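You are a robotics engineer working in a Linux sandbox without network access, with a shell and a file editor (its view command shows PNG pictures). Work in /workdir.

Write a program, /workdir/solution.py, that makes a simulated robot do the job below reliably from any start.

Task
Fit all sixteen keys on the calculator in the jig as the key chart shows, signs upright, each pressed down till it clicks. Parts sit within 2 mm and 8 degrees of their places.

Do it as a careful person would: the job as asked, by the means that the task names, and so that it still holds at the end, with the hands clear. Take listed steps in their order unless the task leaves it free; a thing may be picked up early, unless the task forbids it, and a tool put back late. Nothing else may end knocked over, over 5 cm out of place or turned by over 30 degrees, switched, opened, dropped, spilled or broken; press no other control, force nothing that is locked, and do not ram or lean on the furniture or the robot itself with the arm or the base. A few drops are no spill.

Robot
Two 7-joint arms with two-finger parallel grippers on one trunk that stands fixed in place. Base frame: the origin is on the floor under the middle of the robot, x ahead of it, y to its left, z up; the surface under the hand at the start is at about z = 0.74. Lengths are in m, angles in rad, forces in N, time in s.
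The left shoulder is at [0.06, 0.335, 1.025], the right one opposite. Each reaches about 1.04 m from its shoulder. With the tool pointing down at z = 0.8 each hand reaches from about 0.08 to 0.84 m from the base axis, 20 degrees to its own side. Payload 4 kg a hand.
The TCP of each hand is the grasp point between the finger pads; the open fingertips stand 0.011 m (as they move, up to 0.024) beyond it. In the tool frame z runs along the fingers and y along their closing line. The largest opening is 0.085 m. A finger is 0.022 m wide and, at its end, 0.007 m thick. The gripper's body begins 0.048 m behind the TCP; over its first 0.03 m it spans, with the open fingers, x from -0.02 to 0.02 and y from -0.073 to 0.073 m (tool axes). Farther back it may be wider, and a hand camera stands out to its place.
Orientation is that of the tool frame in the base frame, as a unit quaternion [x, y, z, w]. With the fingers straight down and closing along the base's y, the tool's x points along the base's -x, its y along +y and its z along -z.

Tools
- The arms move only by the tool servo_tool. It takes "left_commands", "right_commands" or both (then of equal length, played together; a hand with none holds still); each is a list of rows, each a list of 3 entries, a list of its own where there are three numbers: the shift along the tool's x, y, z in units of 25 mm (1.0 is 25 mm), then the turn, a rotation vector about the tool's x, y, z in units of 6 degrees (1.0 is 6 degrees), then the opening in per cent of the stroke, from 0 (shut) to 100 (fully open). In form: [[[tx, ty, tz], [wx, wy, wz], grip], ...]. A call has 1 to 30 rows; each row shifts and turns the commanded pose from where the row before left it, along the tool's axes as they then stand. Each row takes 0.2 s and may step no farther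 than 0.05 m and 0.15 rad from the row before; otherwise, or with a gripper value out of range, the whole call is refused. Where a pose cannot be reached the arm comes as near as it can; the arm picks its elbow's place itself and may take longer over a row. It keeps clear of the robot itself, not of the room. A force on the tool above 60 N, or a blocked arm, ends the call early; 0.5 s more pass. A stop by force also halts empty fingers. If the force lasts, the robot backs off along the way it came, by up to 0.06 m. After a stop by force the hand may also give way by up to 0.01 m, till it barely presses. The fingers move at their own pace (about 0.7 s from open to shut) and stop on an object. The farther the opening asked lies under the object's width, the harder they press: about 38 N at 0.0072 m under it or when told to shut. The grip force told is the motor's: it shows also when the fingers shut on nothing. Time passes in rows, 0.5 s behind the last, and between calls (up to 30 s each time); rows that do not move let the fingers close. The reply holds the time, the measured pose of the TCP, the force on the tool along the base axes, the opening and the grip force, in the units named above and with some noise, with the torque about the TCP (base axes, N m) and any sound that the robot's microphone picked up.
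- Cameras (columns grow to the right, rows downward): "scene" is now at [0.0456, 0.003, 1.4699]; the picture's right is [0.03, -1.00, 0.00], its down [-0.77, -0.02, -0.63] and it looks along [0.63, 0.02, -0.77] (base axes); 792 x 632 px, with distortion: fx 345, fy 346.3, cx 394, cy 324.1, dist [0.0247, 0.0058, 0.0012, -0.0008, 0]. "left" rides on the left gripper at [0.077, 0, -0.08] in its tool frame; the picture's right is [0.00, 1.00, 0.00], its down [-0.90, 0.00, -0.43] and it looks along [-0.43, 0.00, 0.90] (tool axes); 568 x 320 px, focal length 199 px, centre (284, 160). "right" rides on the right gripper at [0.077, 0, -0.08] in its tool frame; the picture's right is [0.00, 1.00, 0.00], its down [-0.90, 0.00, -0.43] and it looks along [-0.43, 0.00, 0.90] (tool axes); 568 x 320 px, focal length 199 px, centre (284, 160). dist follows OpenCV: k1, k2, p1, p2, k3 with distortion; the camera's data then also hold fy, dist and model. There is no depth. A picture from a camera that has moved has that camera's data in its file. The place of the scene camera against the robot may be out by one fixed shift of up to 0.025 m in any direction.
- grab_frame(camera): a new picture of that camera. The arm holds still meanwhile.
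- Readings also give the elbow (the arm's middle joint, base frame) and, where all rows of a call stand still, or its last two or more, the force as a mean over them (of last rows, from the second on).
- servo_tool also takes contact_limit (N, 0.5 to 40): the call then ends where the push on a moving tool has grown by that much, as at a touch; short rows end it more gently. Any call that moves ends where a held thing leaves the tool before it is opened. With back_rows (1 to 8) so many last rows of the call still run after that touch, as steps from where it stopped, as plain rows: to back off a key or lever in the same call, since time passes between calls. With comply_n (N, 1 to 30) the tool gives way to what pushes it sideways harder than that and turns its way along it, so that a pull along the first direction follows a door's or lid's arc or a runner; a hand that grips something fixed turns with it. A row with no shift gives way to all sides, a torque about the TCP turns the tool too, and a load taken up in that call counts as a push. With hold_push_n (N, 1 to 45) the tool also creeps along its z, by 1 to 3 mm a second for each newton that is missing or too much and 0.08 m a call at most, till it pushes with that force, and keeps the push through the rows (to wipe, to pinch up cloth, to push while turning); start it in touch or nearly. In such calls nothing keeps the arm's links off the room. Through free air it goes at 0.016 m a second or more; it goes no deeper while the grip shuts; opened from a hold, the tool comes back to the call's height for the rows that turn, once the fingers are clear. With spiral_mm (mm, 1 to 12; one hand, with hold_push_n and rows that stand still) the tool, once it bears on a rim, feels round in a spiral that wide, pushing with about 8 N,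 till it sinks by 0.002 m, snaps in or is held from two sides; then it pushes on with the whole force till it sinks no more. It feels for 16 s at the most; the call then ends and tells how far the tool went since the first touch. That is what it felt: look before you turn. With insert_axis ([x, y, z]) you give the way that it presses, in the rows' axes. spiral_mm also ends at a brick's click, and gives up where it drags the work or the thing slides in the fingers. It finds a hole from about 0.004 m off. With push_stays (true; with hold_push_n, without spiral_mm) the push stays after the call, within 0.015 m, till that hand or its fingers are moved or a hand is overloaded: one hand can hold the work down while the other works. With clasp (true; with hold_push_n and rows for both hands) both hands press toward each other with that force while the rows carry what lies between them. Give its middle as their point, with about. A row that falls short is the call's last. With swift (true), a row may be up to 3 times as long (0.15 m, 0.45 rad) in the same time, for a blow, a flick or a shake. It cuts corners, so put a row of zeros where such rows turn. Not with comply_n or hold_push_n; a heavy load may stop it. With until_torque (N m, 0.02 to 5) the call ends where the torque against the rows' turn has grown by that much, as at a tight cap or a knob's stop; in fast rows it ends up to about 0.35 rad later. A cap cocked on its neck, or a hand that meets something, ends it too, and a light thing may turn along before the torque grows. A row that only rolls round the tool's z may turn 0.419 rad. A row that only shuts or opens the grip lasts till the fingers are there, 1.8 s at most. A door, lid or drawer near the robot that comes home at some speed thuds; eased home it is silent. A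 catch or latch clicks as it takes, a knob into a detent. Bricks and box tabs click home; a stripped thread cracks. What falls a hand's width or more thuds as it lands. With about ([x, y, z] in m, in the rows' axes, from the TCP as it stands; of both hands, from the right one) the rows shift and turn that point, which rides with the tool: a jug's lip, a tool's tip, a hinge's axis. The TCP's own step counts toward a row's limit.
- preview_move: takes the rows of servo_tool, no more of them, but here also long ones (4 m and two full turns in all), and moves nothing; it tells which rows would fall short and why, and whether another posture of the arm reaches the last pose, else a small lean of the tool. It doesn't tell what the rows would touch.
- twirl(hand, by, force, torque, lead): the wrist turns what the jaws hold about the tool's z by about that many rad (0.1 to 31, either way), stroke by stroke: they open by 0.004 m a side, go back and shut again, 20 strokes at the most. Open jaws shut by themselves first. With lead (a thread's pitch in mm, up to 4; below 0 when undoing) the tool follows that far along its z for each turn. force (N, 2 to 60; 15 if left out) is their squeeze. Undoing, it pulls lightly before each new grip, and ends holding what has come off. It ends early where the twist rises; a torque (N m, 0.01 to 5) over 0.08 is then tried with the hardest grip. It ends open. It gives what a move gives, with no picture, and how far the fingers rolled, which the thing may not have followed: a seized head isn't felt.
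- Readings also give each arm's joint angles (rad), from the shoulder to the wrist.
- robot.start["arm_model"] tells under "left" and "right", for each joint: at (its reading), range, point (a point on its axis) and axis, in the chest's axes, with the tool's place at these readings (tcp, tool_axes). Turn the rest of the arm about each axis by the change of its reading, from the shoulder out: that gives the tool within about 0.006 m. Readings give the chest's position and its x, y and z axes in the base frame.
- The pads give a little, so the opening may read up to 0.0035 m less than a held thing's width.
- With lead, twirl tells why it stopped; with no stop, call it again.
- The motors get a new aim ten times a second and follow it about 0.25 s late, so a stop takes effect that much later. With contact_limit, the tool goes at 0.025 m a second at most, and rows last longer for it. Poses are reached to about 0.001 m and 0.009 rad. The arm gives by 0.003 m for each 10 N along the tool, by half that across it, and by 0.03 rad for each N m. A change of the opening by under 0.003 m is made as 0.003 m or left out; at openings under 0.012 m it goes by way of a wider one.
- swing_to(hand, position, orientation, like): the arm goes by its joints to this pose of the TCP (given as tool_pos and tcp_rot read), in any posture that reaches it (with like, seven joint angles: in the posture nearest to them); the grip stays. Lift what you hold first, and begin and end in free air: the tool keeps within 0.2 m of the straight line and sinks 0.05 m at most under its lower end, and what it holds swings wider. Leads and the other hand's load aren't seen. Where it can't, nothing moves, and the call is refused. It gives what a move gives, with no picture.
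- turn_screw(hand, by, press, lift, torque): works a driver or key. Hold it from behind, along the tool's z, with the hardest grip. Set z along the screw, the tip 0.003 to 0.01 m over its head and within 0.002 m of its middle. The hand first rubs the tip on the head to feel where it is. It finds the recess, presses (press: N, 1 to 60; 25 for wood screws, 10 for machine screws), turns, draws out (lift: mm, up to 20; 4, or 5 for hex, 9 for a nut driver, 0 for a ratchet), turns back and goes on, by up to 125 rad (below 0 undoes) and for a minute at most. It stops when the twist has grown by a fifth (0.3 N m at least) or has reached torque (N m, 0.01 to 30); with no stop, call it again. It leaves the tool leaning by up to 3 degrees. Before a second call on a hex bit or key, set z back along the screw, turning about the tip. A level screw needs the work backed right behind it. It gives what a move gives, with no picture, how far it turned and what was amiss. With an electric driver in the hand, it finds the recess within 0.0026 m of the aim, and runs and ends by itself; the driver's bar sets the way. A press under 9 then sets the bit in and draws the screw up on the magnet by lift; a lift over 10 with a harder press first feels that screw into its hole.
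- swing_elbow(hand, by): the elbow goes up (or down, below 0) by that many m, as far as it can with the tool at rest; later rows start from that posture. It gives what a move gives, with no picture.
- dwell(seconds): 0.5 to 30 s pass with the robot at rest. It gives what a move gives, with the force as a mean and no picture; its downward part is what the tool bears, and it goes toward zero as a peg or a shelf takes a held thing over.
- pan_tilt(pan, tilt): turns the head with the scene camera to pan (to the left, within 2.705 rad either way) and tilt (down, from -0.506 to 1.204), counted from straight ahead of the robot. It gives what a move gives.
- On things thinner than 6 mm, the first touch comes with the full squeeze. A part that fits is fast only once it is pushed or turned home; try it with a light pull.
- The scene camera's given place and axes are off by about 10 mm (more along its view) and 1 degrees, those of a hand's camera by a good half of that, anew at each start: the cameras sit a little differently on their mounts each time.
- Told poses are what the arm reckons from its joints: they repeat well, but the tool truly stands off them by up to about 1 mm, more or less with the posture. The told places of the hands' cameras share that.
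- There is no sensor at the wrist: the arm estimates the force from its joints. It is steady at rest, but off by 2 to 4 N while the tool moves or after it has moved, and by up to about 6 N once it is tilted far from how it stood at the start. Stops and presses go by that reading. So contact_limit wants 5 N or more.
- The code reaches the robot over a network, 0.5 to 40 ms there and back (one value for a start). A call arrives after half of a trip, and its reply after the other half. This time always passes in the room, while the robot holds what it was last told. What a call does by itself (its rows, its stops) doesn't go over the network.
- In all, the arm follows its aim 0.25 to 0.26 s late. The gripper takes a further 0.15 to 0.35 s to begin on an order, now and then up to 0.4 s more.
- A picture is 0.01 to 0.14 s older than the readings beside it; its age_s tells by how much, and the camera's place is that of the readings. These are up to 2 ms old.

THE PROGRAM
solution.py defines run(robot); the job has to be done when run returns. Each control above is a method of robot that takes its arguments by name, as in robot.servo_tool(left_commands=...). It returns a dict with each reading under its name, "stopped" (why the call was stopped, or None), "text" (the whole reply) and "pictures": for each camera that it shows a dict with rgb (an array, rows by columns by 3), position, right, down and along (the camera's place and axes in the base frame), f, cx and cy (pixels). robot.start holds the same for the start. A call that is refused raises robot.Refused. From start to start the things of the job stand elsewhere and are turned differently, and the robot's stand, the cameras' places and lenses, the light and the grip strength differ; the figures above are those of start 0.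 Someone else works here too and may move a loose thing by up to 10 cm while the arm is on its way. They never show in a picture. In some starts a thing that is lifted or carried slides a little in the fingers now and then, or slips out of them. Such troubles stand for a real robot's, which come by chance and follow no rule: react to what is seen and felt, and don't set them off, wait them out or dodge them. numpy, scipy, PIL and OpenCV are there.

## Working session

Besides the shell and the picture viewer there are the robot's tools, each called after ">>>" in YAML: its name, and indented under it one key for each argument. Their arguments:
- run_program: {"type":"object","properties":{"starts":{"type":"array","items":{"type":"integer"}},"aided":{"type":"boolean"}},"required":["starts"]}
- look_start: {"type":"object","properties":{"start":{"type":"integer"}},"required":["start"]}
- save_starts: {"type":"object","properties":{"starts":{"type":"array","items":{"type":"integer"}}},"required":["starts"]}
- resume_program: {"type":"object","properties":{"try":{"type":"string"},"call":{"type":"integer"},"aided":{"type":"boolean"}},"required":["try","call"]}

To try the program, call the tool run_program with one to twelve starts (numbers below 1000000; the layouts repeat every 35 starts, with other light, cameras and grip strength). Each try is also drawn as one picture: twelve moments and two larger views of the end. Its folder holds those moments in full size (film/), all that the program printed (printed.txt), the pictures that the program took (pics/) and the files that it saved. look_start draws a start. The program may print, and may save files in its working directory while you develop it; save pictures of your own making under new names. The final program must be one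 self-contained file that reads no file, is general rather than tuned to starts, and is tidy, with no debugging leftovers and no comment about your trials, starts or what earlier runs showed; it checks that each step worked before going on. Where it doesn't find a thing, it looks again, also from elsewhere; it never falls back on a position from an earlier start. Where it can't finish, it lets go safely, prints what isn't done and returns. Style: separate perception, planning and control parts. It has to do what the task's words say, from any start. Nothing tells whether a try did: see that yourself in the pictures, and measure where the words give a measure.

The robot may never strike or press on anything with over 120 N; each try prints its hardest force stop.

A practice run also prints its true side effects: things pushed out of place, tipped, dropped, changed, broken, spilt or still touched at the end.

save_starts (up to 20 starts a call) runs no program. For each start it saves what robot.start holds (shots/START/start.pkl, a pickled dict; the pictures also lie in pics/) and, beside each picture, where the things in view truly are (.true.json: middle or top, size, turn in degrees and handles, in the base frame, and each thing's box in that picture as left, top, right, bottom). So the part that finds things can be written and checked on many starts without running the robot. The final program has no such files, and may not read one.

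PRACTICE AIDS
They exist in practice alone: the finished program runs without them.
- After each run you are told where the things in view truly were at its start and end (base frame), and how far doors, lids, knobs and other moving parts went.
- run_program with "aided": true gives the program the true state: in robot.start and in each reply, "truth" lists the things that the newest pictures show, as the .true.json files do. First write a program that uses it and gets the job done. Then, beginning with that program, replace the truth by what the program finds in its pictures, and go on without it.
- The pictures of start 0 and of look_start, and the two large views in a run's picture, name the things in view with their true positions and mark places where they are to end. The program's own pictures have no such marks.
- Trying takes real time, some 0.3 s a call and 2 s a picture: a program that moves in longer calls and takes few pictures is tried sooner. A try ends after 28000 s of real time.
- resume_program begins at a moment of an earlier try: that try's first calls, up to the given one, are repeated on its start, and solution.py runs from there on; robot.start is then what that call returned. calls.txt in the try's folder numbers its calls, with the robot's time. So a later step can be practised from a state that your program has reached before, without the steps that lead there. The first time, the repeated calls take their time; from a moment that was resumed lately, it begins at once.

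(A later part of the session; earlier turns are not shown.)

```bash
cd /workdir && cat parts/22_calc.py parts/24_scene.py parts/26_chart.py
```

```text
# =============================================================================
# Perception: the calculator
# =============================================================================

def match_grid(spots, grid, stretch, twist):
    """Find a grid of four rows of four among spots on a plane.

    The spots may be out of scale by the share stretch and turned by twist.
    Gives the numbers of the grid's points that were found and of their spots, or None.
    """
    spots, grid = (points[:, 0] + 1j * points[:, 1] for points in (spots, grid))
    pitch = min(abs(grid[1] - grid[0]), abs(grid[4] - grid[0]))
    best, best_score = None, 0
    for a, b in itertools.permutations(range(len(spots)), 2):
        scale = (spots[b] - spots[a]) / (grid[3] - grid[0])
        if abs(abs(scale) - 1) > stretch or abs(np.angle(scale)) > twist:
            continue
        for first in grid[::4]:
            misses = abs(((grid - first) * scale + spots[a])[:, None] - spots) / pitch
            hit = misses.min(axis=1) < 0.25
            score = (0.5 - misses.min(axis=1)[hit]).sum()
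            if hit.sum() >= 13 and score > best_score:
                best, best_score = (np.flatnonzero(hit), misses.argmin(axis=1)[hit]), score
    return best


def dark_spots(view, height):
    """Middles of the socket-sized dark spots, as points on a level plane."""
    grey = view.grey
    light = cv2.morphologyEx(grey, cv2.MORPH_CLOSE, np.ones((19, 19), np.uint8))
    dark = ((grey < 0.68 * light) & (light > 45)).astype(np.uint8)
    _, _, stats, middles = cv2.connectedComponentsWithStats(dark)
    points = view.on_level(middles[1:], height)
    area = stats[1:, cv2.CC_STAT_AREA] * view.pixel_size(points) ** 2
    return points[(area > 12 * MM ** 2) & (area < 140 * MM ** 2) & view.shows(points)]


@dataclass
class Sighting:
    """The calculator as one picture shows it: its frame, and sockets with their pixels."""
    view: View
    frame: Pose
    sockets: np.ndarray
    pixels: np.ndarray


def find_calculator(view, bench):
    """Find the calculator by its grid of empty sockets; None if the picture does not show it."""
    spots = dark_spots(view, bench + DECK_HEIGHT)
    grid = np.array([socket(cell) for cell in CELLS])
    match = match_grid(spots, grid, 0.16, np.pi)
    if match is None:
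        return None
    spots = spots[match[1]]

    def sighting(sockets):
        model, seen = (points[:, 0] + 1j * points[:, 1] for points in (sockets, spots))
        yaw = np.angle(np.vdot(model - model.mean(), seen - seen.mean()))
        origin = seen.mean() - model.mean() * np.exp(1j * yaw)
        return Sighting(view, Pose.flat(origin.real, origin.imag, bench, yaw), sockets, view.project(spots))

    def bench_under_display(option):
        patch = plane_grid((0.1, 0.02), 0.005) + (0, 0.09, DECK_HEIGHT)
        return sample(view.bench, view.project(option.frame(patch))).mean()
    return min(sighting(grid[match[0]]), sighting(grid[15 - match[0]]), key=bench_under_display)


def socket_rims(view, frame, cells, reach):
    """The rims of these empty sockets as measured: points on the calculator, pixels and normals."""
    rims = Edges.join([Edges.rectangle(socket(cell), SOCKET_RIM, 2 * MM, 1.6 * MM) for cell in cells])
    rims = rims[view.shows(frame(rims.points + rims.outward * 2 * MM))]
    if len(rims.points) == 0:
        return rims.points, np.zeros((0, 2)), np.zeros((0, 2))
    pixels, normals = rims.in_view(view, frame)
    grey = view.grey
    found, slope = find_edges(grey, pixels, normals, reach, polarity=1)
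    sharp = slope > 0.1 * sample(grey, found + 2 * normals)
    return rims.points[sharp], found[sharp], normals[sharp]


def calibrate(camera, views, bench):
    """Correct the camera's mount from views of the empty sockets; the calculator's frame, or None."""
    sightings = [sighting for sighting in (find_calculator(view, bench) for view in views) if sighting]
    if len(sightings) < 4:
        return None
    first = sightings[0].frame
    spread = np.array([6 * MM] * 3 + [0.012] * 3)

    def unpack(x):
        return CAMERA_MOUNT @ Pose.nudge(x), Pose.flat(*(first.pos + (x[6], x[7], 0)), first.yaw + x[8])

    def solve(x, measured):
        def misfit(x):
            mount, frame = unpack(x)
            errors = [((view.project(frame(points), view.tool @ mount) - pixels) * normals).sum(axis=1)
                      for view, points, pixels, normals in measured]
            return np.concatenate(errors + [x[:6] / spread])
        return least_squares(misfit, x, loss="soft_l1", f_scale=0.7, x_scale=0.01)

    def middles(seen):
        facing = np.sign(np.cos(seen.frame.yaw - first.yaw))
        return (seen.view, np.repeat(seen.sockets * (facing, facing, 1), 2, 0), np.repeat(seen.pixels, 2, 0),
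                np.tile(np.eye(2), (len(seen.pixels), 1)))
    fit = solve(np.zeros(9), [middles(seen) for seen in sightings])
    for reach in (2.5, 1.5):
        camera.mount, frame = unpack(fit.x)
        fit = solve(fit.x, [(seen.view, *socket_rims(seen.view, frame, CELLS, reach)) for seen in sightings])
    camera.mount, frame = unpack(fit.x)
    camera.residual = np.median(abs(fit.fun)), fit.x, len(sightings)  #DEV
    return frame if np.median(abs(fit.fun)) < 0.8 else None


def sight_calculator(view, scene):
    """The calculator's frame as this picture shows it, from its empty sockets and fitted keys."""
    empty = [cell for cell in CELLS if cell not in scene.fitted]
    caps = [Solid(scene.frame @ seat(cell), CAP) for cell in scene.fitted]
    faces = [Edges.rectangle(seat(cell).pos, np.ptp(CAP, axis=0), 4 * MM, 2 * MM) for cell in scene.fitted]
    outlines = Edges.join([Edges.rectangle(UP * DECK_HEIGHT - (0, 0.6 * MM, 0), DECK_SIZE, 4 * MM)] + faces)

    def measure(frame, reach):
        points, pixels, normals = socket_rims(view, frame, empty, reach)
        free = in_sight(view, frame(points), caps)
        return [(view, points[free], pixels[free], normals[free]),
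                colour_edges(view, outlines[in_sight(view, frame(outlines.points), caps)], frame, reach)]
    return align(scene.frame, measure, [2 * MM, 2 * MM, 0.05 * MM, 1e-5, 1e-5, 0.005], (3, 2, 1.5),
                 scene.frame.raised(DECK_HEIGHT))


# =============================================================================
# Perception: what stands on the bench
# =============================================================================

MAP_STEP = 0.0025
MAP_CORNER, MAP_SHAPE = np.array([0.1, -0.7]), (380, 560)
KEY_LEVELS = np.array([5, 10, 15, 20]) * MM
NEAR_SIDE = 0.42  # the bench begins nearer than this, and tall things stand well behind it
HIGH_LEVELS = np.array([26, 33, 42, 54, 70, 90, 120, 160, 220, 300]) * MM


def disc(diameter):
    cells = int(diameter / MAP_STEP) // 2 * 2 + 1
    return cv2.getStructuringElement(cv2.MORPH_ELLIPSE, (cells, cells))


@dataclass(eq=False)
class Key:
    """A loose key. Once its sign is read, cell is its place and the pose's y points to the sign's top."""
    pose: Pose
    cell: tuple = None
    views: list = field(default_factory=list)

    @property
    def middle(self):
        return self.pose(KEY_MIDDLE)

    @property
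    def upright(self):
        return self.pose.tilt < np.radians(7)


class Scene:
    """The jig, the trays, the chart and the keys as boxes, and all else as a map of heights."""

    def __init__(self, frame):
        self.frame, self.bench = frame, frame.pos[2]
        self.trays, self.charts, self.loose, self.fitted = [], [], [], {}
        cells = np.stack(np.indices(MAP_SHAPE), axis=-1) * MAP_STEP + MAP_CORNER
        self.floor = np.concatenate([cells, np.full(MAP_SHAPE + (1,), self.bench)], axis=-1)
        self.clutter = np.zeros(MAP_SHAPE)

    @property
    def missing(self):
        return len(CELLS) - len(self.fitted) - len(self.loose)

    @property
    def fixtures(self):
        jig = [Solid(self.frame, extent) for extent in (JIG_PLATE, CASE, *JIG_BLOCKS)]
        fitted = [Solid(pose, CAP) for pose in self.fitted.values()]
        return jig + [Solid(self.frame @ DISPLAY_POSE, DISPLAY)] + self.trays + self.charts + fitted

    def solids(self, near, reach, without=None):
        """The boxes within reach of a point, leaving out one key."""
        keys = [solid for key in self.loose if key is not without for solid in key_solids(key.pose)]
        return [solid for solid in self.fixtures + keys if solid.distance(near) < reach]

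    def support(self, points):
        """The height of the bench or the fixture under each point."""
        middle = points.reshape(-1, 3).mean(axis=0)
        reach = np.linalg.norm(points - middle, axis=-1).max() + 0.06
        tops = [solid.top(points) for solid in self.fixtures if solid.distance(middle) < reach]
        return np.max([np.full(points.shape[:-1], self.bench)] + tops, axis=0)

    def clutter_top(self, points):
        cells = np.clip(np.round((points[..., :2] - MAP_CORNER) / MAP_STEP).astype(int), 0, np.array(MAP_SHAPE) - 1)
        return self.bench + self.clutter[cells[..., 0], cells[..., 1]]

    def footprint(self, solids, margin):
        mask = np.zeros(MAP_SHAPE, np.uint8)
        for solid in solids:
            cells = (solid.corners[:, :2] - MAP_CORNER) / MAP_STEP
            cv2.fillConvexPoly(mask, cv2.convexHull(np.round(cells[:, ::-1] * 8).astype(np.int32)), 1, shift=3)
        return cv2.dilate(mask, disc(2 * margin)) > 0

    def carve(self, views, level, where):
        """Those cells of a level of the map through which no picture shows the bench."""
        filled = where.copy()
        for view in views:
            points = self.floor[filled] + UP * level
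            if len(points):
                bench = cv2.erode(view.bench, np.ones((2, 2), np.uint8))
                depth = view.pixel_size(points) * view.focal
                filled[filled] = (sample(bench, view.project(points) + 0.5) < 0.6) | (depth < 0.03) | (depth > 0.45)
        return filled

    def survey(self, views):
        """Map the bench from these pictures; the middles of the small things that no box accounts for."""
        slices = [self.carve(views, level, np.ones(MAP_SHAPE, bool)) for level in KEY_LEVELS]
        self.trays = []
        self.trays = find_trays(slices[2] & ~self.footprint(self.fixtures, 5 * MM), views, self)
        unknown = np.any(slices, axis=0) & ~self.footprint(self.fixtures, 3 * MM)
        unknown[:20] = unknown[-20:] = unknown[:, :20] = unknown[:, -20:] = True
        bulky = cv2.morphologyEx(unknown.astype(np.uint8), cv2.MORPH_OPEN, disc(0.04))
        small = unknown & ~(cv2.dilate(bulky, disc(0.01)) > 0)
        before_bench = (np.cumsum(~unknown, axis=0) == 0) & (self.floor[..., 0] < NEAR_SIDE)
        self.clutter, filled = np.zeros(MAP_SHAPE), unknown & ~before_bench & (cv2.dilate(bulky, disc(0.015)) > 0)
        for level in HIGH_LEVELS:
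            self.clutter[filled] = level
            filled = self.carve(views, level, filled & ((level < 0.15) | (self.floor[..., 0] > NEAR_SIDE + 0.1)))
        return self.spots(small)

    def spots(self, mask):
        """The middles of a mask's blobs, the thickest first; a long blob gives several."""
        thickness = cv2.GaussianBlur(mask.astype(np.float32), (0, 0), 5 * MM / MAP_STEP) * mask
        found = []
        while thickness.max() > 0.2 and len(found) < 40:
            cell = np.unravel_index(thickness.argmax(), MAP_SHAPE)
            found.append(self.floor[cell] + UP * 0.012)
            cv2.circle(thickness, (int(cell[1]), int(cell[0])), round(0.021 / MAP_STEP), 0, -1)
        return found


def find_trays(filled, views, scene):
    """The grey and black key trays among the filled cells at the height of their tops."""
    size, rim = np.ptp(TRAY, axis=0), Edges.rectangle(TRAY[1] * UP, np.ptp(TRAY, axis=0), 8 * MM, 4 * MM)
    bulky = cv2.morphologyEx(filled.astype(np.uint8), cv2.MORPH_OPEN, disc(0.045))
    trays = []
    for contour in cv2.findContours(bulky, cv2.RETR_LIST, cv2.CHAIN_APPROX_SIMPLE)[0]:
        outline = cv2.boxPoints(cv2.minAreaRect(contour))[:, ::-1] * MAP_STEP + MAP_CORNER
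        short, long = sorted((outline[1] - outline[0], outline[2] - outline[1]), key=np.linalg.norm)
        if abs(np.linalg.norm([short, long], axis=1) - size[:2]).max() > 0.025:
            continue
        pose = Pose.flat(*outline.mean(axis=0), scene.bench, np.arctan2(long[1], long[0]) - np.pi / 2)
        top = pose(plane_grid(size[:2] * 0.8, 0.01).reshape(-1, 3) + TRAY[1] * UP)
        near = [view for view in views if view.shows(top).mean() > 0.5 and view.pixel_size(pose.pos) < 2 * MM]
        colours = [np.median(sample(view.rgb, view.project(top[view.shows(top)])), axis=0) for view in near]
        if not near or np.median(np.ptp(colours, axis=1) / np.max(colours, axis=1)) > 0.2:
            continue

        def measure(place, reach):
            return [colour_edges(view, rim[view.shows(place(rim.points))], place, reach) for view in near]
        trays.append(Solid(align(pose, measure, [0.01, 0.01, 1e-5, 1e-5, 1e-5, 0.1], (5, 3, 2)), TRAY))
    return trays


# =============================================================================
# Perception: the key chart and the signs on the keys
# =============================================================================

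CHART_GRID = np.array([((column - 1.5) * CHART_PITCH[0], (1.5 - row) * CHART_PITCH[1], 0) for row, column in CELLS])
SIGN_STEP, SIGN_SHIFT = 0.4 * MM, 2
SIGN_WINDOW = plane_grid((17.6 * MM, 14.4 * MM), SIGN_STEP)


def chart_pose(x, y, z, yaw, slope):
    return Pose(turn(UP, yaw) @ turn((1, 0, 0), slope), (x, y, z))


def find_chart_cells(view, guess):
    """The pixels of the chart's sixteen cells, which are brighter than the lines between them; or None."""
    brightest = cv2.GaussianBlur(np.float32(view.rgb.max(axis=2)), (0, 0), 0.5)
    usual = 0.75 * CHART_PITCH.prod() / view.pixel_size(guess.pos) ** 2
    blobs = []
    for level in range(60, 250, 10):
        outlines, nesting = cv2.findContours((brightest > level).astype(np.uint8), cv2.RETR_CCOMP, cv2.CHAIN_APPROX_NONE)
        for k, outline in enumerate(outlines):
            moments = cv2.moments(outline)
            if (nesting[0, k, 3] < 0 and 0.3 * usual < moments["m00"] < 2.5 * usual
                    and moments["m00"] > 0.93 * cv2.contourArea(cv2.convexHull(outline))):
                blobs.append(np.array([moments["m10"], moments["m01"]]) / moments["m00"])
    middles, blobs = [], np.array(blobs)
    while len(blobs):
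        same = np.linalg.norm(blobs - blobs[0], axis=1) < 4
        middles.append(np.median(blobs[same], axis=0))
        blobs = blobs[~same]
    if len(middles) < 16:
        return None
    match = match_grid(view.on_plane(np.array(middles), guess), CHART_GRID, 0.4, 0.5)
    if match is None:
        return None
    warp, _ = cv2.findHomography(CHART_GRID[match[0], :2], np.array(middles)[match[1]], cv2.LMEDS)
    cells = cv2.perspectiveTransform(CHART_GRID[None, :, :2], warp)[0]
    found = np.linalg.norm(cells[:, None] - np.array(middles), axis=2).min(axis=1) < 2
    return cells if found.sum() >= 14 and sample(view.clear, cells).min() > 0.9 else None


def locate_chart(sightings, guess):
    """The chart's card, from its cells in pictures taken at different places."""
    def misfit(x):
        points = chart_pose(*x[:5])(CHART_GRID * x[5])
        return np.concatenate([(view.project(points) - cells).ravel() for view, cells in sightings])
    x = least_squares(misfit, [*guess.pos, guess.yaw, CHART_SLOPE, 1.0]).x
    return Solid(chart_pose(*x[:5]), CHART_CARD * x[5])


@dataclass
class Reading:
    """A key's sign: its cell, whether it points against the pose's y, and the leads over the other choices."""
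    cell: tuple
    reversed: bool
    lead: float
    turn_lead: float
    likeness: float


class Signs:
    """The sixteen signs as the chart shows them, to the scale of a key."""

    def __init__(self, sightings):
        rows, columns = SIGN_WINDOW.shape[:2]
        window = plane_grid(((columns + 2 * SIGN_SHIFT) * SIGN_STEP, (rows + 2 * SIGN_SHIFT) * SIGN_STEP), SIGN_STEP)
        window = np.clip(window[..., :2] * CHART_SCALE, -0.385 * CHART_PITCH - (MM, 0), 0.385 * CHART_PITCH + (MM, 0))
        points = CHART_GRID[:, None, None, :2] + window
        pictures = []
        for view, cells in sightings:
            warp, _ = cv2.findHomography(CHART_GRID[:, :2], cells)
            pixels = cv2.perspectiveTransform(points.reshape(1, -1, 2), warp).reshape(points.shape)
            pictures.append(sample(view.rgb, pixels).min(axis=-1))
        self.pictures = np.mean(pictures, axis=0)

    def likeness(self, view, pose, solids):
        """How well each sign matches the face, both ways round, and how many pixels tell so."""
        points = pose(SIGN_WINDOW)
        seen = in_sight(view, points, solids)
        if seen.mean() < 0.8 or (view.eye.pos - pose.pos) @ pose.rot[:, 2] < 0.02:
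            return np.zeros((16, 2)), 0.0
        pixels = view.project(points)
        stretch = np.column_stack([pixels[0, 1] - pixels[0, 0], pixels[1, 0] - pixels[0, 0]])
        offsets = np.stack(np.meshgrid(np.arange(-6, 7), np.arange(-6, 7)), axis=-1)
        blur = np.exp(-0.5 * (np.linalg.norm(offsets @ stretch.T, axis=-1) / 0.6) ** 2).astype(np.float32)
        signs = np.array([[cv2.filter2D(np.rot90(sign, k).copy(), -1, blur / blur.sum()) for k in (0, 2)]
                          for sign in self.pictures])
        signs = sliding_window_view(signs, seen.shape, axis=(2, 3))[..., seen].reshape(16, 2, -1, seen.sum())
        x, y = (SIGN_WINDOW[seen][:, :2] / 0.01).T
        shading = np.linalg.qr(np.column_stack([x ** 0, x, y]))[0]

        def pattern(values):
            values = values - values @ shading @ shading.T
            return values / np.sqrt((values ** 2).sum(axis=-1, keepdims=True) + 2.0 ** 2 * seen.sum())
        face = pattern(sample(view.rgb, pixels[seen]).min(axis=-1))
        return (pattern(signs) @ face).max(axis=2), abs(np.linalg.det(stretch)) * seen.sum()

    def read(self, views, pose, solids):
        """What these pictures show on the face of an upright key."""
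        odds, best = np.zeros((16, 2)), np.zeros((16, 2))
        for view in views:
            face = align_key([view], pose, solids, [MM, MM, 1e-5, 1e-5, 1e-5, 0.02], (2, 1.5))
            likeness, pixels = self.likeness(view, face, solids)
            odds -= pixels / 16 * np.log(1.03 - np.maximum(likeness, 0) ** 2)
            best = np.maximum(best, likeness)
        first, second = np.argsort(-odds.max(axis=1))[:2]
        way = odds[first].argmax()
        return Reading(CELLS[first], bool(way), odds[first].max() - odds[second].max(), np.ptp(odds[first]),
                       best[first, way])

    def locate(self, view, pose, cell):
        """How far a known sign lies from its place on a face, in the key's frame, and how well it matches there."""
        def detail(picture):
            picture = np.log(np.float32(picture) + 10)
            return cv2.GaussianBlur(picture, (0, 0), 0.8) - cv2.GaussianBlur(picture, (0, 0), 4)
        sign = detail(self.pictures[CELLS.index(cell)])[4:-4, 4:-4]
        size = (np.array(sign.shape[::-1]) + 30) * SIGN_STEP
        face = detail(sample(view.rgb, view.project(pose(plane_grid(size, SIGN_STEP)))).min(axis=-1))
        scores = cv2.resize(cv2.matchTemplate(face, sign, cv2.TM_CCOEFF_NORMED), None, fx=3, fy=3, interpolation=cv2.INTER_CUBIC)
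        row, column = np.array(np.unravel_index(scores.argmax(), scores.shape)) - len(scores) // 2
        return np.array([column, -row, 0]) * SIGN_STEP / 3, scores.max()

    def needs_turn(self, cell):
        """Whether this sign looks different upside down."""
        sign = self.pictures[CELLS.index(cell)]
        upside_down = np.rot90(sign, 2)[SIGN_SHIFT:-SIGN_SHIFT, SIGN_SHIFT:-SIGN_SHIFT].copy()
        return cv2.matchTemplate(sign, upside_down, cv2.TM_CCOEFF_NORMED).max() < 0.97
```

```bash
cd /workdir && cat parts/28_keys.py parts/60_arm.py parts/70_robot.py
```

```text
# =============================================================================
# Perception: where a key lies
# =============================================================================

KEY_EDGES = Edges.join([Edges.of_box(CAP, 2 * MM), Edges.of_box(STEM, 2 * MM)])
UPRIGHT_TURNS = np.array([turn(UP, yaw) for yaw in np.radians(np.arange(0, 180, 10))])
ALL_TURNS = np.array([upright @ turn(axis, tilt) for upright in UPRIGHT_TURNS for axis in np.eye(3)[:2]
                      for tilt in np.radians(np.arange(-170, 181, 10))])
PATCH_STEP, KEY_SPAN, PATCH_SPAN, EDGE_BINS = 1.5 * MM, 12, 17, 8
FAINT_EDGE = 0.35
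STANDING = [6 * MM, 6 * MM, 1e-5, 1e-5, 1e-5, 0.2]
PLAIN_KEY, DOUBTFUL_KEY = 0.42, 0.27  # shares of the evidence that a key can give
LYING = [6 * MM, 6 * MM, 4 * MM, 0.2, 0.2, 0.2]


def through_key(origins, directions, margin=0.0):
    """Whether segments, given in a key's frame, pass through it."""
    return ray_hits(grown(CAP, margin), origins, directions) | ray_hits(grown(STEM, margin), origins, directions)


def visible_edges(view, pose, solids):
    eye = pose.inverse()(view.eye.pos)
    edges = KEY_EDGES[~through_key(KEY_EDGES.points, eye - KEY_EDGES.points, -0.25 * MM)]
    return edges[in_sight(view, pose(edges.points), solids)]


def strangeness(view, points, solids):
    """1 where the picture shows a thing that is not known, below 0 on the bench, else 0."""
    beyond = points + unit(points.reshape(-1, 3).mean(axis=0) - view.eye.pos) * 0.15
    known = np.zeros(points.shape[:-1], bool)
    for solid in solids:
        known |= solid.crosses(beyond + (points - view.eye.pos) * 0.5, view.eye.pos, 1.0 * MM)
    bench = sample(view.bench, view.project(points))
    return (1 - bench) * ~known - 1.5 * bench


def facing(view, point):
    """A frame at a point whose z looks at the camera."""
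    toward = unit(view.eye.pos - point)
    right = unit(np.cross(view.eye.rot[:, 1], -toward))
    return Pose(np.column_stack([right, np.cross(toward, right), toward]), point)


def patch_features(view, frame, solids):
    """Maps on a plane that faces the camera: edges by their direction, and strangeness."""
    count = 2 * (KEY_SPAN + PATCH_SPAN) + 1
    fine = frame(plane_grid((count * PATCH_STEP,) * 2, PATCH_STEP / 2))
    tone = cv2.GaussianBlur(sample(view.tone, view.project(fine)), (0, 0), 0.6)
    blur = max(1.0, view.pixel_size(frame.pos) / (PATCH_STEP / 2))
    down, right = (2 * blur * slope for slope in np.gradient(tone, axis=(0, 1)))
    angles = np.arange(EDGE_BINS) * np.pi / EDGE_BINS
    across = np.array([np.linalg.norm(right * np.sin(a) + down * np.cos(a), axis=2) for a in angles])
    edges = np.tanh(np.maximum(across - 1.5 * np.roll(across, EDGE_BINS // 2, axis=0), 0) / EDGE_STEP)
    edges = edges.reshape(EDGE_BINS, count, 2, count, 2).max(axis=(2, 4)) - FAINT_EDGE
    points = frame(plane_grid((count * PATCH_STEP,) * 2, PATCH_STEP))
    seen = in_sight(view, points + (view.eye.pos - points) * 0.08, solids)
    return (np.concatenate([edges, strangeness(view, points, solids)[None]]) * seen).astype(np.float32)


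def key_templates(frame, turns):
    """For each turn of a key, how much each feature around its middle speaks for it."""
    width = 2 * KEY_SPAN + 1
    seen_as = frame.rot.T @ turns
    to_key = seen_as.transpose(0, 2, 1)
    toward = seen_as[:, None, 2]
    visible = ~through_key(KEY_EDGES.points, toward, -0.25 * MM)
    places = np.round((KEY_EDGES.points - KEY_MIDDLE) @ to_key / PATCH_STEP).astype(int)
    along = KEY_EDGES.along @ to_key
    bins = np.round(np.arctan2(along[..., 1], along[..., 0]) / np.pi * EDGE_BINS).astype(int) % EDGE_BINS
    templates = np.zeros((len(turns), EDGE_BINS + 1, width, width), np.float32)
    np.add.at(templates, (np.arange(len(turns))[:, None], bins, KEY_SPAN - places[..., 1], KEY_SPAN + places[..., 0]),
              visible * np.linalg.norm(along[..., :2], axis=-1))
    behind = (plane_grid((width * PATCH_STEP,) * 2, PATCH_STEP).reshape(-1, 3) - UP * 0.05) @ seen_as + KEY_MIDDLE
    templates[:, -1] = 0.12 * through_key(behind, toward).reshape(-1, width, width)
    return templates.reshape(len(turns), -1)


def resting_heights(scene, places, turns):
    """The height of the middle of a key that is lowered at each place in each turn."""
    size = 2 * (np.ptp(places[:, 0]) / 2 + 0.02)
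    middle = places.mean(axis=0)
    ground = scene.support(plane_grid((size, size), MM) + middle).astype(np.float32)
    ground = cv2.erode(ground, np.ones((4, 4), np.uint8))
    offsets = (np.vstack([KEY_CORNERS, KEY_EDGES.points[::4]]) - KEY_MIDDLE) @ turns.transpose(0, 2, 1)
    if np.ptp(ground) == 0:
        return np.repeat(ground[0, 0] - offsets[..., 2].min(axis=1)[:, None], len(places), axis=1)
    heights = np.zeros((len(turns), len(places)))
    for offset in offsets.transpose(1, 0, 2):
        cells = ((places - middle + offset[:, None]) / MM * (1, -1, 0) + len(ground) / 2).astype(int)
        heights = np.maximum(heights, ground[cells[..., 1], cells[..., 0]] - offset[:, 2:])
    return heights


def search_key(scene, views, spot, solids, turns, count):
    """The likeliest poses of a key that rests within 15 mm of a spot."""
    places = plane_grid((0.0315, 0.0315), PATCH_STEP).reshape(-1, 3) + spot
    middles = np.repeat(places[None], len(turns), axis=0)
    middles[..., 2] = resting_heights(scene, places, turns)
    spot = np.append(spot[:2], np.median(middles[..., 2]))
    scores = np.zeros(middles.shape[:2])
    for view in views:
        frame = facing(view, spot)
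        patches = sliding_window_view(patch_features(view, frame, solids), (2 * KEY_SPAN + 1,) * 2, axis=(1, 2))
        patches = patches.transpose(0, 3, 4, 1, 2).reshape(-1, (2 * PATCH_SPAN + 1) ** 2)
        maps = np.vstack([key_templates(frame, turns[k:k + 108]) @ patches for k in range(0, len(turns), 108)])
        local, distance = frame.inverse()(middles), np.linalg.norm(view.eye.pos - spot)
        cells = np.round(local[..., :2] / (1 - local[..., 2:] / distance) / PATCH_STEP).astype(int)
        inside = abs(cells).max(axis=-1) <= PATCH_SPAN
        index = inside * ((PATCH_SPAN - cells[..., 1]) * (2 * PATCH_SPAN + 1) + PATCH_SPAN + cells[..., 0])
        scores += inside * np.take_along_axis(maps, index, axis=1)
    best_places = scores.argmax(axis=1)
    poses = []
    for k in np.argsort(-scores.max(axis=1))[:20 * count]:
        pose = Pose(turns[k], middles[k, best_places[k]] - turns[k] @ KEY_MIDDLE)
        if len(poses) < count and all(key_distance(pose, other) > 3.5 * MM for other in poses):
            poses.append(pose)
    return poses


HALF_TURN = Pose(turn(UP, np.pi))


def key_distance(pose, other):
    """How far the corners of a key are from those of the other pose, whichever way the sign points."""
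    return min(np.linalg.norm(pose(KEY_CORNERS) - twin(KEY_CORNERS), axis=1).max()
               for twin in (other, other @ HALF_TURN))


def align_key(views, pose, solids, spread, reaches=(3, 2, 1.5, 1.5), pivot=None):
    def measure(place, reach):
        return [colour_edges(view, visible_edges(view, place, solids), place, reach) for view in views]
    return align(pose, measure, spread, reaches, pivot or Pose(pos=pose(KEY_MIDDLE)))


def key_evidence(view, pose, solids):
    """How well a picture bears out a key: the sum of evidence, and the most that it could have been."""
    edges = visible_edges(view, pose, solids)
    if len(edges.points) < 5:
        return 0.0, 0.0
    pixels, normals = edges.in_view(view, pose)
    across, along = (np.linalg.norm(sample(view.tone, pixels + 0.8 * way) - sample(view.tone, pixels - 0.8 * way), axis=1)
                     for way in (normals, normals[:, ::-1] * (1, -1)))
    frame = facing(view, pose(KEY_MIDDLE))
    lengths = np.linalg.norm(np.cross(edges.along @ pose.rot.T, frame.rot[:, 2]), axis=1)
    sharp = np.tanh(np.maximum(across - 1.5 * along, 0) / EDGE_STEP) - FAINT_EDGE
    points = frame(plane_grid((0.036, 0.036), PATCH_STEP)).reshape(-1, 3)
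    eye = pose.inverse()(view.eye.pos)
    points = points[through_key(eye, 2 * (pose.inverse()(points) - eye))]
    points = points[in_sight(view, points + (view.eye.pos - points) * 0.08, solids)]
    filled = strangeness(view, points, solids).sum() if len(points) else 0.0
    return (lengths * sharp).sum() + 0.12 * filled, lengths.sum() * (1 - FAINT_EDGE) + 0.12 * len(points)


def stood_upright(scene, pose):
    """The pose set upright on what is under its stem, if it is nearly so."""
    heights = scene.support(pose(surface(STEM, 2 * MM))).ravel() + KEY_HEIGHT
    height = heights[np.argmin(abs(heights - pose.pos[2]))]
    if pose.tilt > np.radians(9) or abs(height - pose.pos[2]) > 3 * MM:
        return None
    return Pose.flat(*pose.pos[:2], height, pose.yaw)


@dataclass
class Fit:
    pose: Pose
    evidence: float
    share: float


def rate_key(views, pose, solids):
    evidence, most = np.sum([key_evidence(view, pose, solids) for view in views], axis=0)
    return Fit(pose, evidence, evidence / max(most, 40.0))


def fit_key(scene, views, spot, turns, without=None):
    """The key that best explains these pictures of a spot."""
    solids = scene.solids(spot, 0.08, without)
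    poses, fits = search_key(scene, views, spot, solids, turns, 2 if turns is UPRIGHT_TURNS else 8), []
    if turns is not UPRIGHT_TURNS:
        homes = [scene.frame @ seat(cell) for cell in CELLS if cell not in scene.fitted]
        poses += [home.raised(height * MM) for home in homes for height in (2, 6)
                  if np.linalg.norm((home.pos - spot)[:2]) < 0.02]
    for pose in poses:
        if turns is not UPRIGHT_TURNS:
            pose = align_key(views, pose, solids, LYING, (3, 2.5, 2, 1.5, 1.5))
        upright = stood_upright(scene, pose)
        fits.append(rate_key(views, align_key(views, upright, solids, STANDING) if upright else pose, solids))
    return max(fits, key=lambda fit: fit.evidence)


def best_views(views, spot, count):
    """The nearest of the pictures that show a spot."""
    ring = spot + plane_grid((0.03, 0.03), 0.01).reshape(-1, 3)
    showing = [view for view in views if view.shows(ring).mean() > 0.7]
    return sorted(showing, key=lambda view: np.linalg.norm(view.eye.pos - spot))[:count]


def recognise(scene, views, spots, plain=PLAIN_KEY):
    """Add the keys that the pictures show near these spots, till none is missing; the spots left in doubt.

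    Upright keys are sought first, as that is quick, then tipped ones at the likeliest of the other spots.
    """
    for turns, least in ((UPRIGHT_TURNS, plain + 0.1), (ALL_TURNS, plain)):
        unclear = []
        for spot in spots:
            near = best_views(views, spot, 5)
            if scene.missing > 0 and near and all(np.linalg.norm((spot - key.middle)[:2]) > 0.014 for key in scene.loose):
                fit = fit_key(scene, near, spot, turns)
                key = Key(fit.pose, views=near)
                apart = all(solid.distance(key.middle) > 2 * MM for solid in scene.solids(key.middle, 0.02))
                log('  spot', len(turns), spot * 1000, pp(fit.pose), 'ev', fit.evidence, 'sh', fit.share, len(near), apart)  #DEV
                if apart and fit.share > least and fit.evidence > 60:
                    scene.loose.append(key)
                else:
                    unclear.append((fit, apart, spot))
        unclear.sort(key=lambda entry: -entry[0].evidence)
        spots = [spot for _, _, spot in unclear[:12 + scene.missing]]
    return [fit.pose(KEY_MIDDLE) for fit, apart, _ in unclear if apart and fit.share > DOUBTFUL_KEY and fit.evidence > 40]


def stands_in_its_socket(scene, key):
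    """Whether a key that has been read has its stem in its own socket, the right way round."""
    pose = (scene.frame @ seat(key.cell)).inverse() @ key.pose
    tip = pose(STEM_TIP) - STEM_TIP
    return np.linalg.norm(tip[:2]) < 2.5 * MM and tip[2] < STEM_LENGTH + MM and abs(pose.yaw) < 0.25


def squared(held, line):
    """A key's pose in the tool frame, once the pads have turned its direction line to theirs and centred it."""
    seen = held.rot @ line
    axis = np.cross(seen, (0, 1, 0))
    rot = turn(unit(axis), np.arctan2(np.linalg.norm(axis), seen[1])) @ held.rot
    return Pose(rot, held(CAP.mean(axis=0)) * (1, 0, 1) - rot @ CAP.mean(axis=0))


def measure_hold(view, held):
    """The pose of a gripped key in the tool frame, from a picture and a close guess."""
    pose = view.tool @ held
    spread = [0.6 * MM, 0.2 * MM, 0.3 * MM, 1e-5, 0.02, 1e-5]
    return view.tool.inverse() @ align_key([view], pose, [], spread, (2.5, 2, 1.5), Pose(view.tool.rot, pose.pos))

# =============================================================================
# Control: one arm
# =============================================================================

class Setback(Exception):
    """A step did not go as planned."""


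class Arm:
    """An arm with its gripper and camera.

    aim is the commanded pose, from which the next rows count. shift brings
    this arm's readings into the frame that both arms share.
    """

    def __init__(self, robot, hand):
        self.robot, self.hand = robot, hand
        self.camera = Camera(hand)
        self.reading = robot.start
        self.shift = np.zeros(3)
        self.aim = self.pose
        self.opening = STROKE
        self.heard = []
        self.camera_offsets = []

    def read(self, name):
        return self.reading[f"{self.hand}_{name}"]

    @property
    def pose(self):
        return Pose(Rotation.from_quat(self.read("tcp_rot")).as_matrix(), self.read("tool_pos") + self.shift)

    @property
    def gap(self):
        return self.read("finger_gap")

    @property
    def roll(self):
        return np.pi - SIDE[self.hand] * self.read("joint angles")[6]

    @property
    def tangled(self):
        """Whether the elbow has strayed far from its place above the line from shoulder to wrist."""
        joints = self.read("joint angles")
        return joints[1] < 0 or joints[3] < 0 or joints[5] < 0 or abs(joints[2]) > 1.1

    def rows(self, path):
        rows = []
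        for last, pose in zip([self.aim] + path, path):
            step = last.inverse() @ pose
            spin = Rotation.from_matrix(step.rot).as_rotvec(degrees=True)
            rows.append([(step.pos / 0.025).tolist(), (spin / 6).tolist(), 100 * self.opening / STROKE])
        return {f"{self.hand}_commands": rows}

    def call(self, tool, **arguments):
        try:
            self.reading = tool(**arguments)
        except self.robot.Refused as refusal:
            raise Setback(f"a move was refused: {refusal}") from refusal
        NOW[0] = self.reading['t']  #DEV
        if time.time() - BEGUN > 3300: raise TimeUp  #DEV
        if self.reading.get("heard"):
            self.heard.append(str(self.reading["heard"]))
            log('heard', self.reading['heard'])  #DEV

    def can_follow(self, path):
        """Whether the robot finds every part of a path in reach."""
        stride = -(-len(path) // 30)
        try:
            reply = self.robot.preview_move(**self.rows(path[::-stride][::-1]))
        except self.robot.Refused:
            log('preview refused')  #DEV
            return True
        if 'fall short' in reply['text']: log('preview', reply['text'])  #DEV
        return "fall short" not in reply["text"]

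    def follow(self, path, **options):
        """Run along these poses; whether the arm got through without a stop."""
        for first in range(0, len(path), 30):
            part = path[first:first + 30]
            self.call(self.robot.servo_tool, **self.rows(part), **options)
            self.aim = part[-1]
            if self.reading["stopped"]:
                log("stopped", self.hand, self.reading["stopped"], self.read('force'), self.gap * 1000)  #DEV
                self.aim = self.pose
                return False
        return True

    def sweep(self, path, **options):
        """Follow a path through free air to its end, and keep aim true to where the tool comes."""
        if not self.follow(path, **options):
            raise Setback(f"the {self.hand} arm was stopped: {self.reading['stopped']}")
        miss = self.aim.inverse() @ self.pose
        spin = Rotation.from_matrix(miss.rot).as_rotvec()
        far = np.linalg.norm(miss.pos) > 8 * MM or np.linalg.norm(spin) > 0.08
        if np.linalg.norm(miss.pos) > 3 * MM or np.linalg.norm(spin) > 0.03: log('miss', miss.pos * 1000, np.degrees(spin), self.read('joint angles'))  #DEV
        self.aim = self.pose if far else self.aim @ Pose.nudge(0.25 * np.append(miss.pos, spin))
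        if far:
            raise Setback(f"the {self.hand} arm fell short")

    def go(self, *poses, step=0.045, **options):
        self.sweep(thread(self.hand, [self.aim, *poses], self.roll, step), **options)

    def step(self, shift, stride=0.045, **options):
        """Shift the commanded pose; whether the arm got through without a stop."""
        return self.follow(glide(self.aim, self.aim.shifted(shift), step=stride), **options)

    def trim(self, goal, point, tolerance=0.4 * MM):
        """Take out what friction in the joints leaves between a point on the tool and its goal."""
        for _ in range(4):
            miss = goal(point) - self.pose(point)
            log('   trim', miss * 1000)  #DEV
            if abs(miss).max() < tolerance or not self.step(np.clip(miss, -3 * MM, 3 * MM)):
                return

    def grip(self, opening):
        self.opening = min(opening, STROKE)
        self.follow([self.aim] * 2)

    def untangle(self):
        """Bring the elbow back up while the tool stays where it is, in free air."""
        self.call(self.robot.swing_to, hand=self.hand, position=(self.aim.pos - self.shift).tolist(),
                  orientation=Rotation.from_matrix(self.aim.rot).as_quat().tolist(),
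                  like=posture(self.hand, self.aim).joints)
        log('untangled', self.read('joint angles'))  #DEV

    def look(self):
        """A new picture. The camera's told place is finer than the tool's, but stands off it by a fixed shift."""
        picture = self.robot.grab_frame(camera=self.hand)["pictures"][self.hand]
        axes = np.array([picture["right"], picture["down"], picture["along"]]).T
        tool = Pose(Rotation.from_matrix(axes).as_matrix(), picture["position"] + self.shift) @ CAMERA_MOUNT.inverse()
        self.camera_offsets.append(tool.pos - self.pose.pos)
        view = View(self.camera, picture, tool.shifted(-np.median(self.camera_offsets, axis=0)), self.gap)
        record(view, self)  #DEV
        return view


# =============================================================================
# Control: two arms over the bench
# =============================================================================

class Crew:
    """Both arms: one works over the bench while the other waits at its side."""

    def __init__(self, robot):
        self.arms = {hand: Arm(robot, hand) for hand in HANDS}
        self.busy = self.arms["left"]
        self.scene = None

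    def park(self, arm):
        side = SIDE[arm.hand]
        rest = Pose(tool_rot(1.2 * side), (0.36, 0.45 * side, 0.98))
        if self.scene is not None and self.route(arm, rest):
            self.travel(arm, rest)
        else:
            arm.go(arm.aim.raised(max(0.0, 0.93 - arm.aim.pos[2])), rest)
        if arm.tangled:
            arm.untangle()

    def use(self, hand):
        """The arm of this side, with the other out of its way."""
        if self.busy.hand != hand or self.busy.tangled:
            log('park', self.busy.hand, self.busy.read('joint angles'))  #DEV
            self.park(self.busy)
            self.busy = self.arms[hand]
        return self.busy

    def handiest(self, point):
        """The side that is to look at a point: the busy one, unless the point is far from it."""
        distances = {hand: np.linalg.norm((point - SHOULDERS[hand])[:2]) for hand in HANDS}
        return self.busy.hand if distances[self.busy.hand] < 0.68 else min(distances, key=distances.get)

    def route(self, arm, goal, load=None):
        """A clear path that the arm can follow, or None."""
        gap = arm.gap if load else max(arm.gap, arm.opening)
        refusals = 0
        for path in routes(self.scene, arm.hand, arm.aim, arm.roll, goal):
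            if refusals < 4 and passable(self.scene, arm.aim, path, gap, load):
                if arm.can_follow(path):
                    return path
                refusals += 1
        return None

    def travel(self, arm, goal, load=None):
        """Bring the tool to a pose; load is the pose of a held key in the tool frame."""
        path = self.route(arm, goal, load)
        if path is None:
            log('no route', arm.hand, pp(arm.aim), pp(goal), arm.read('joint angles'), posture(arm.hand, goal))  #DEV
            raise Setback(f"the {arm.hand} arm finds no way to {goal.pos.round(2)}")
        arm.sweep(path)

    def look_from(self, arm, poses):
        """Pictures from those of these poses that the hand can get to."""
        views = []
        for pose in poses:
            if pose is not None and room(self.scene, [pose], STROKE) > 0.01:
                arm.opening = STROKE
                path = self.route(arm, pose)
                if path is not None:
                    arm.sweep(path)
                    views.append(arm.look())
        return views

    def look_at(self, spot, views):
        """A list of one close picture of a spot, from a side that these pictures do not show; empty if none can be had."""
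        for hand in sorted(HANDS, key=lambda hand: hand != self.handiest(spot)):
            for pose in viewpoints(self.scene, hand, self.arms[hand].roll, spot, views)[:4]:
                pictures = self.look_from(self.use(hand), [pose])
                if pictures:
                    return pictures
        return []
```

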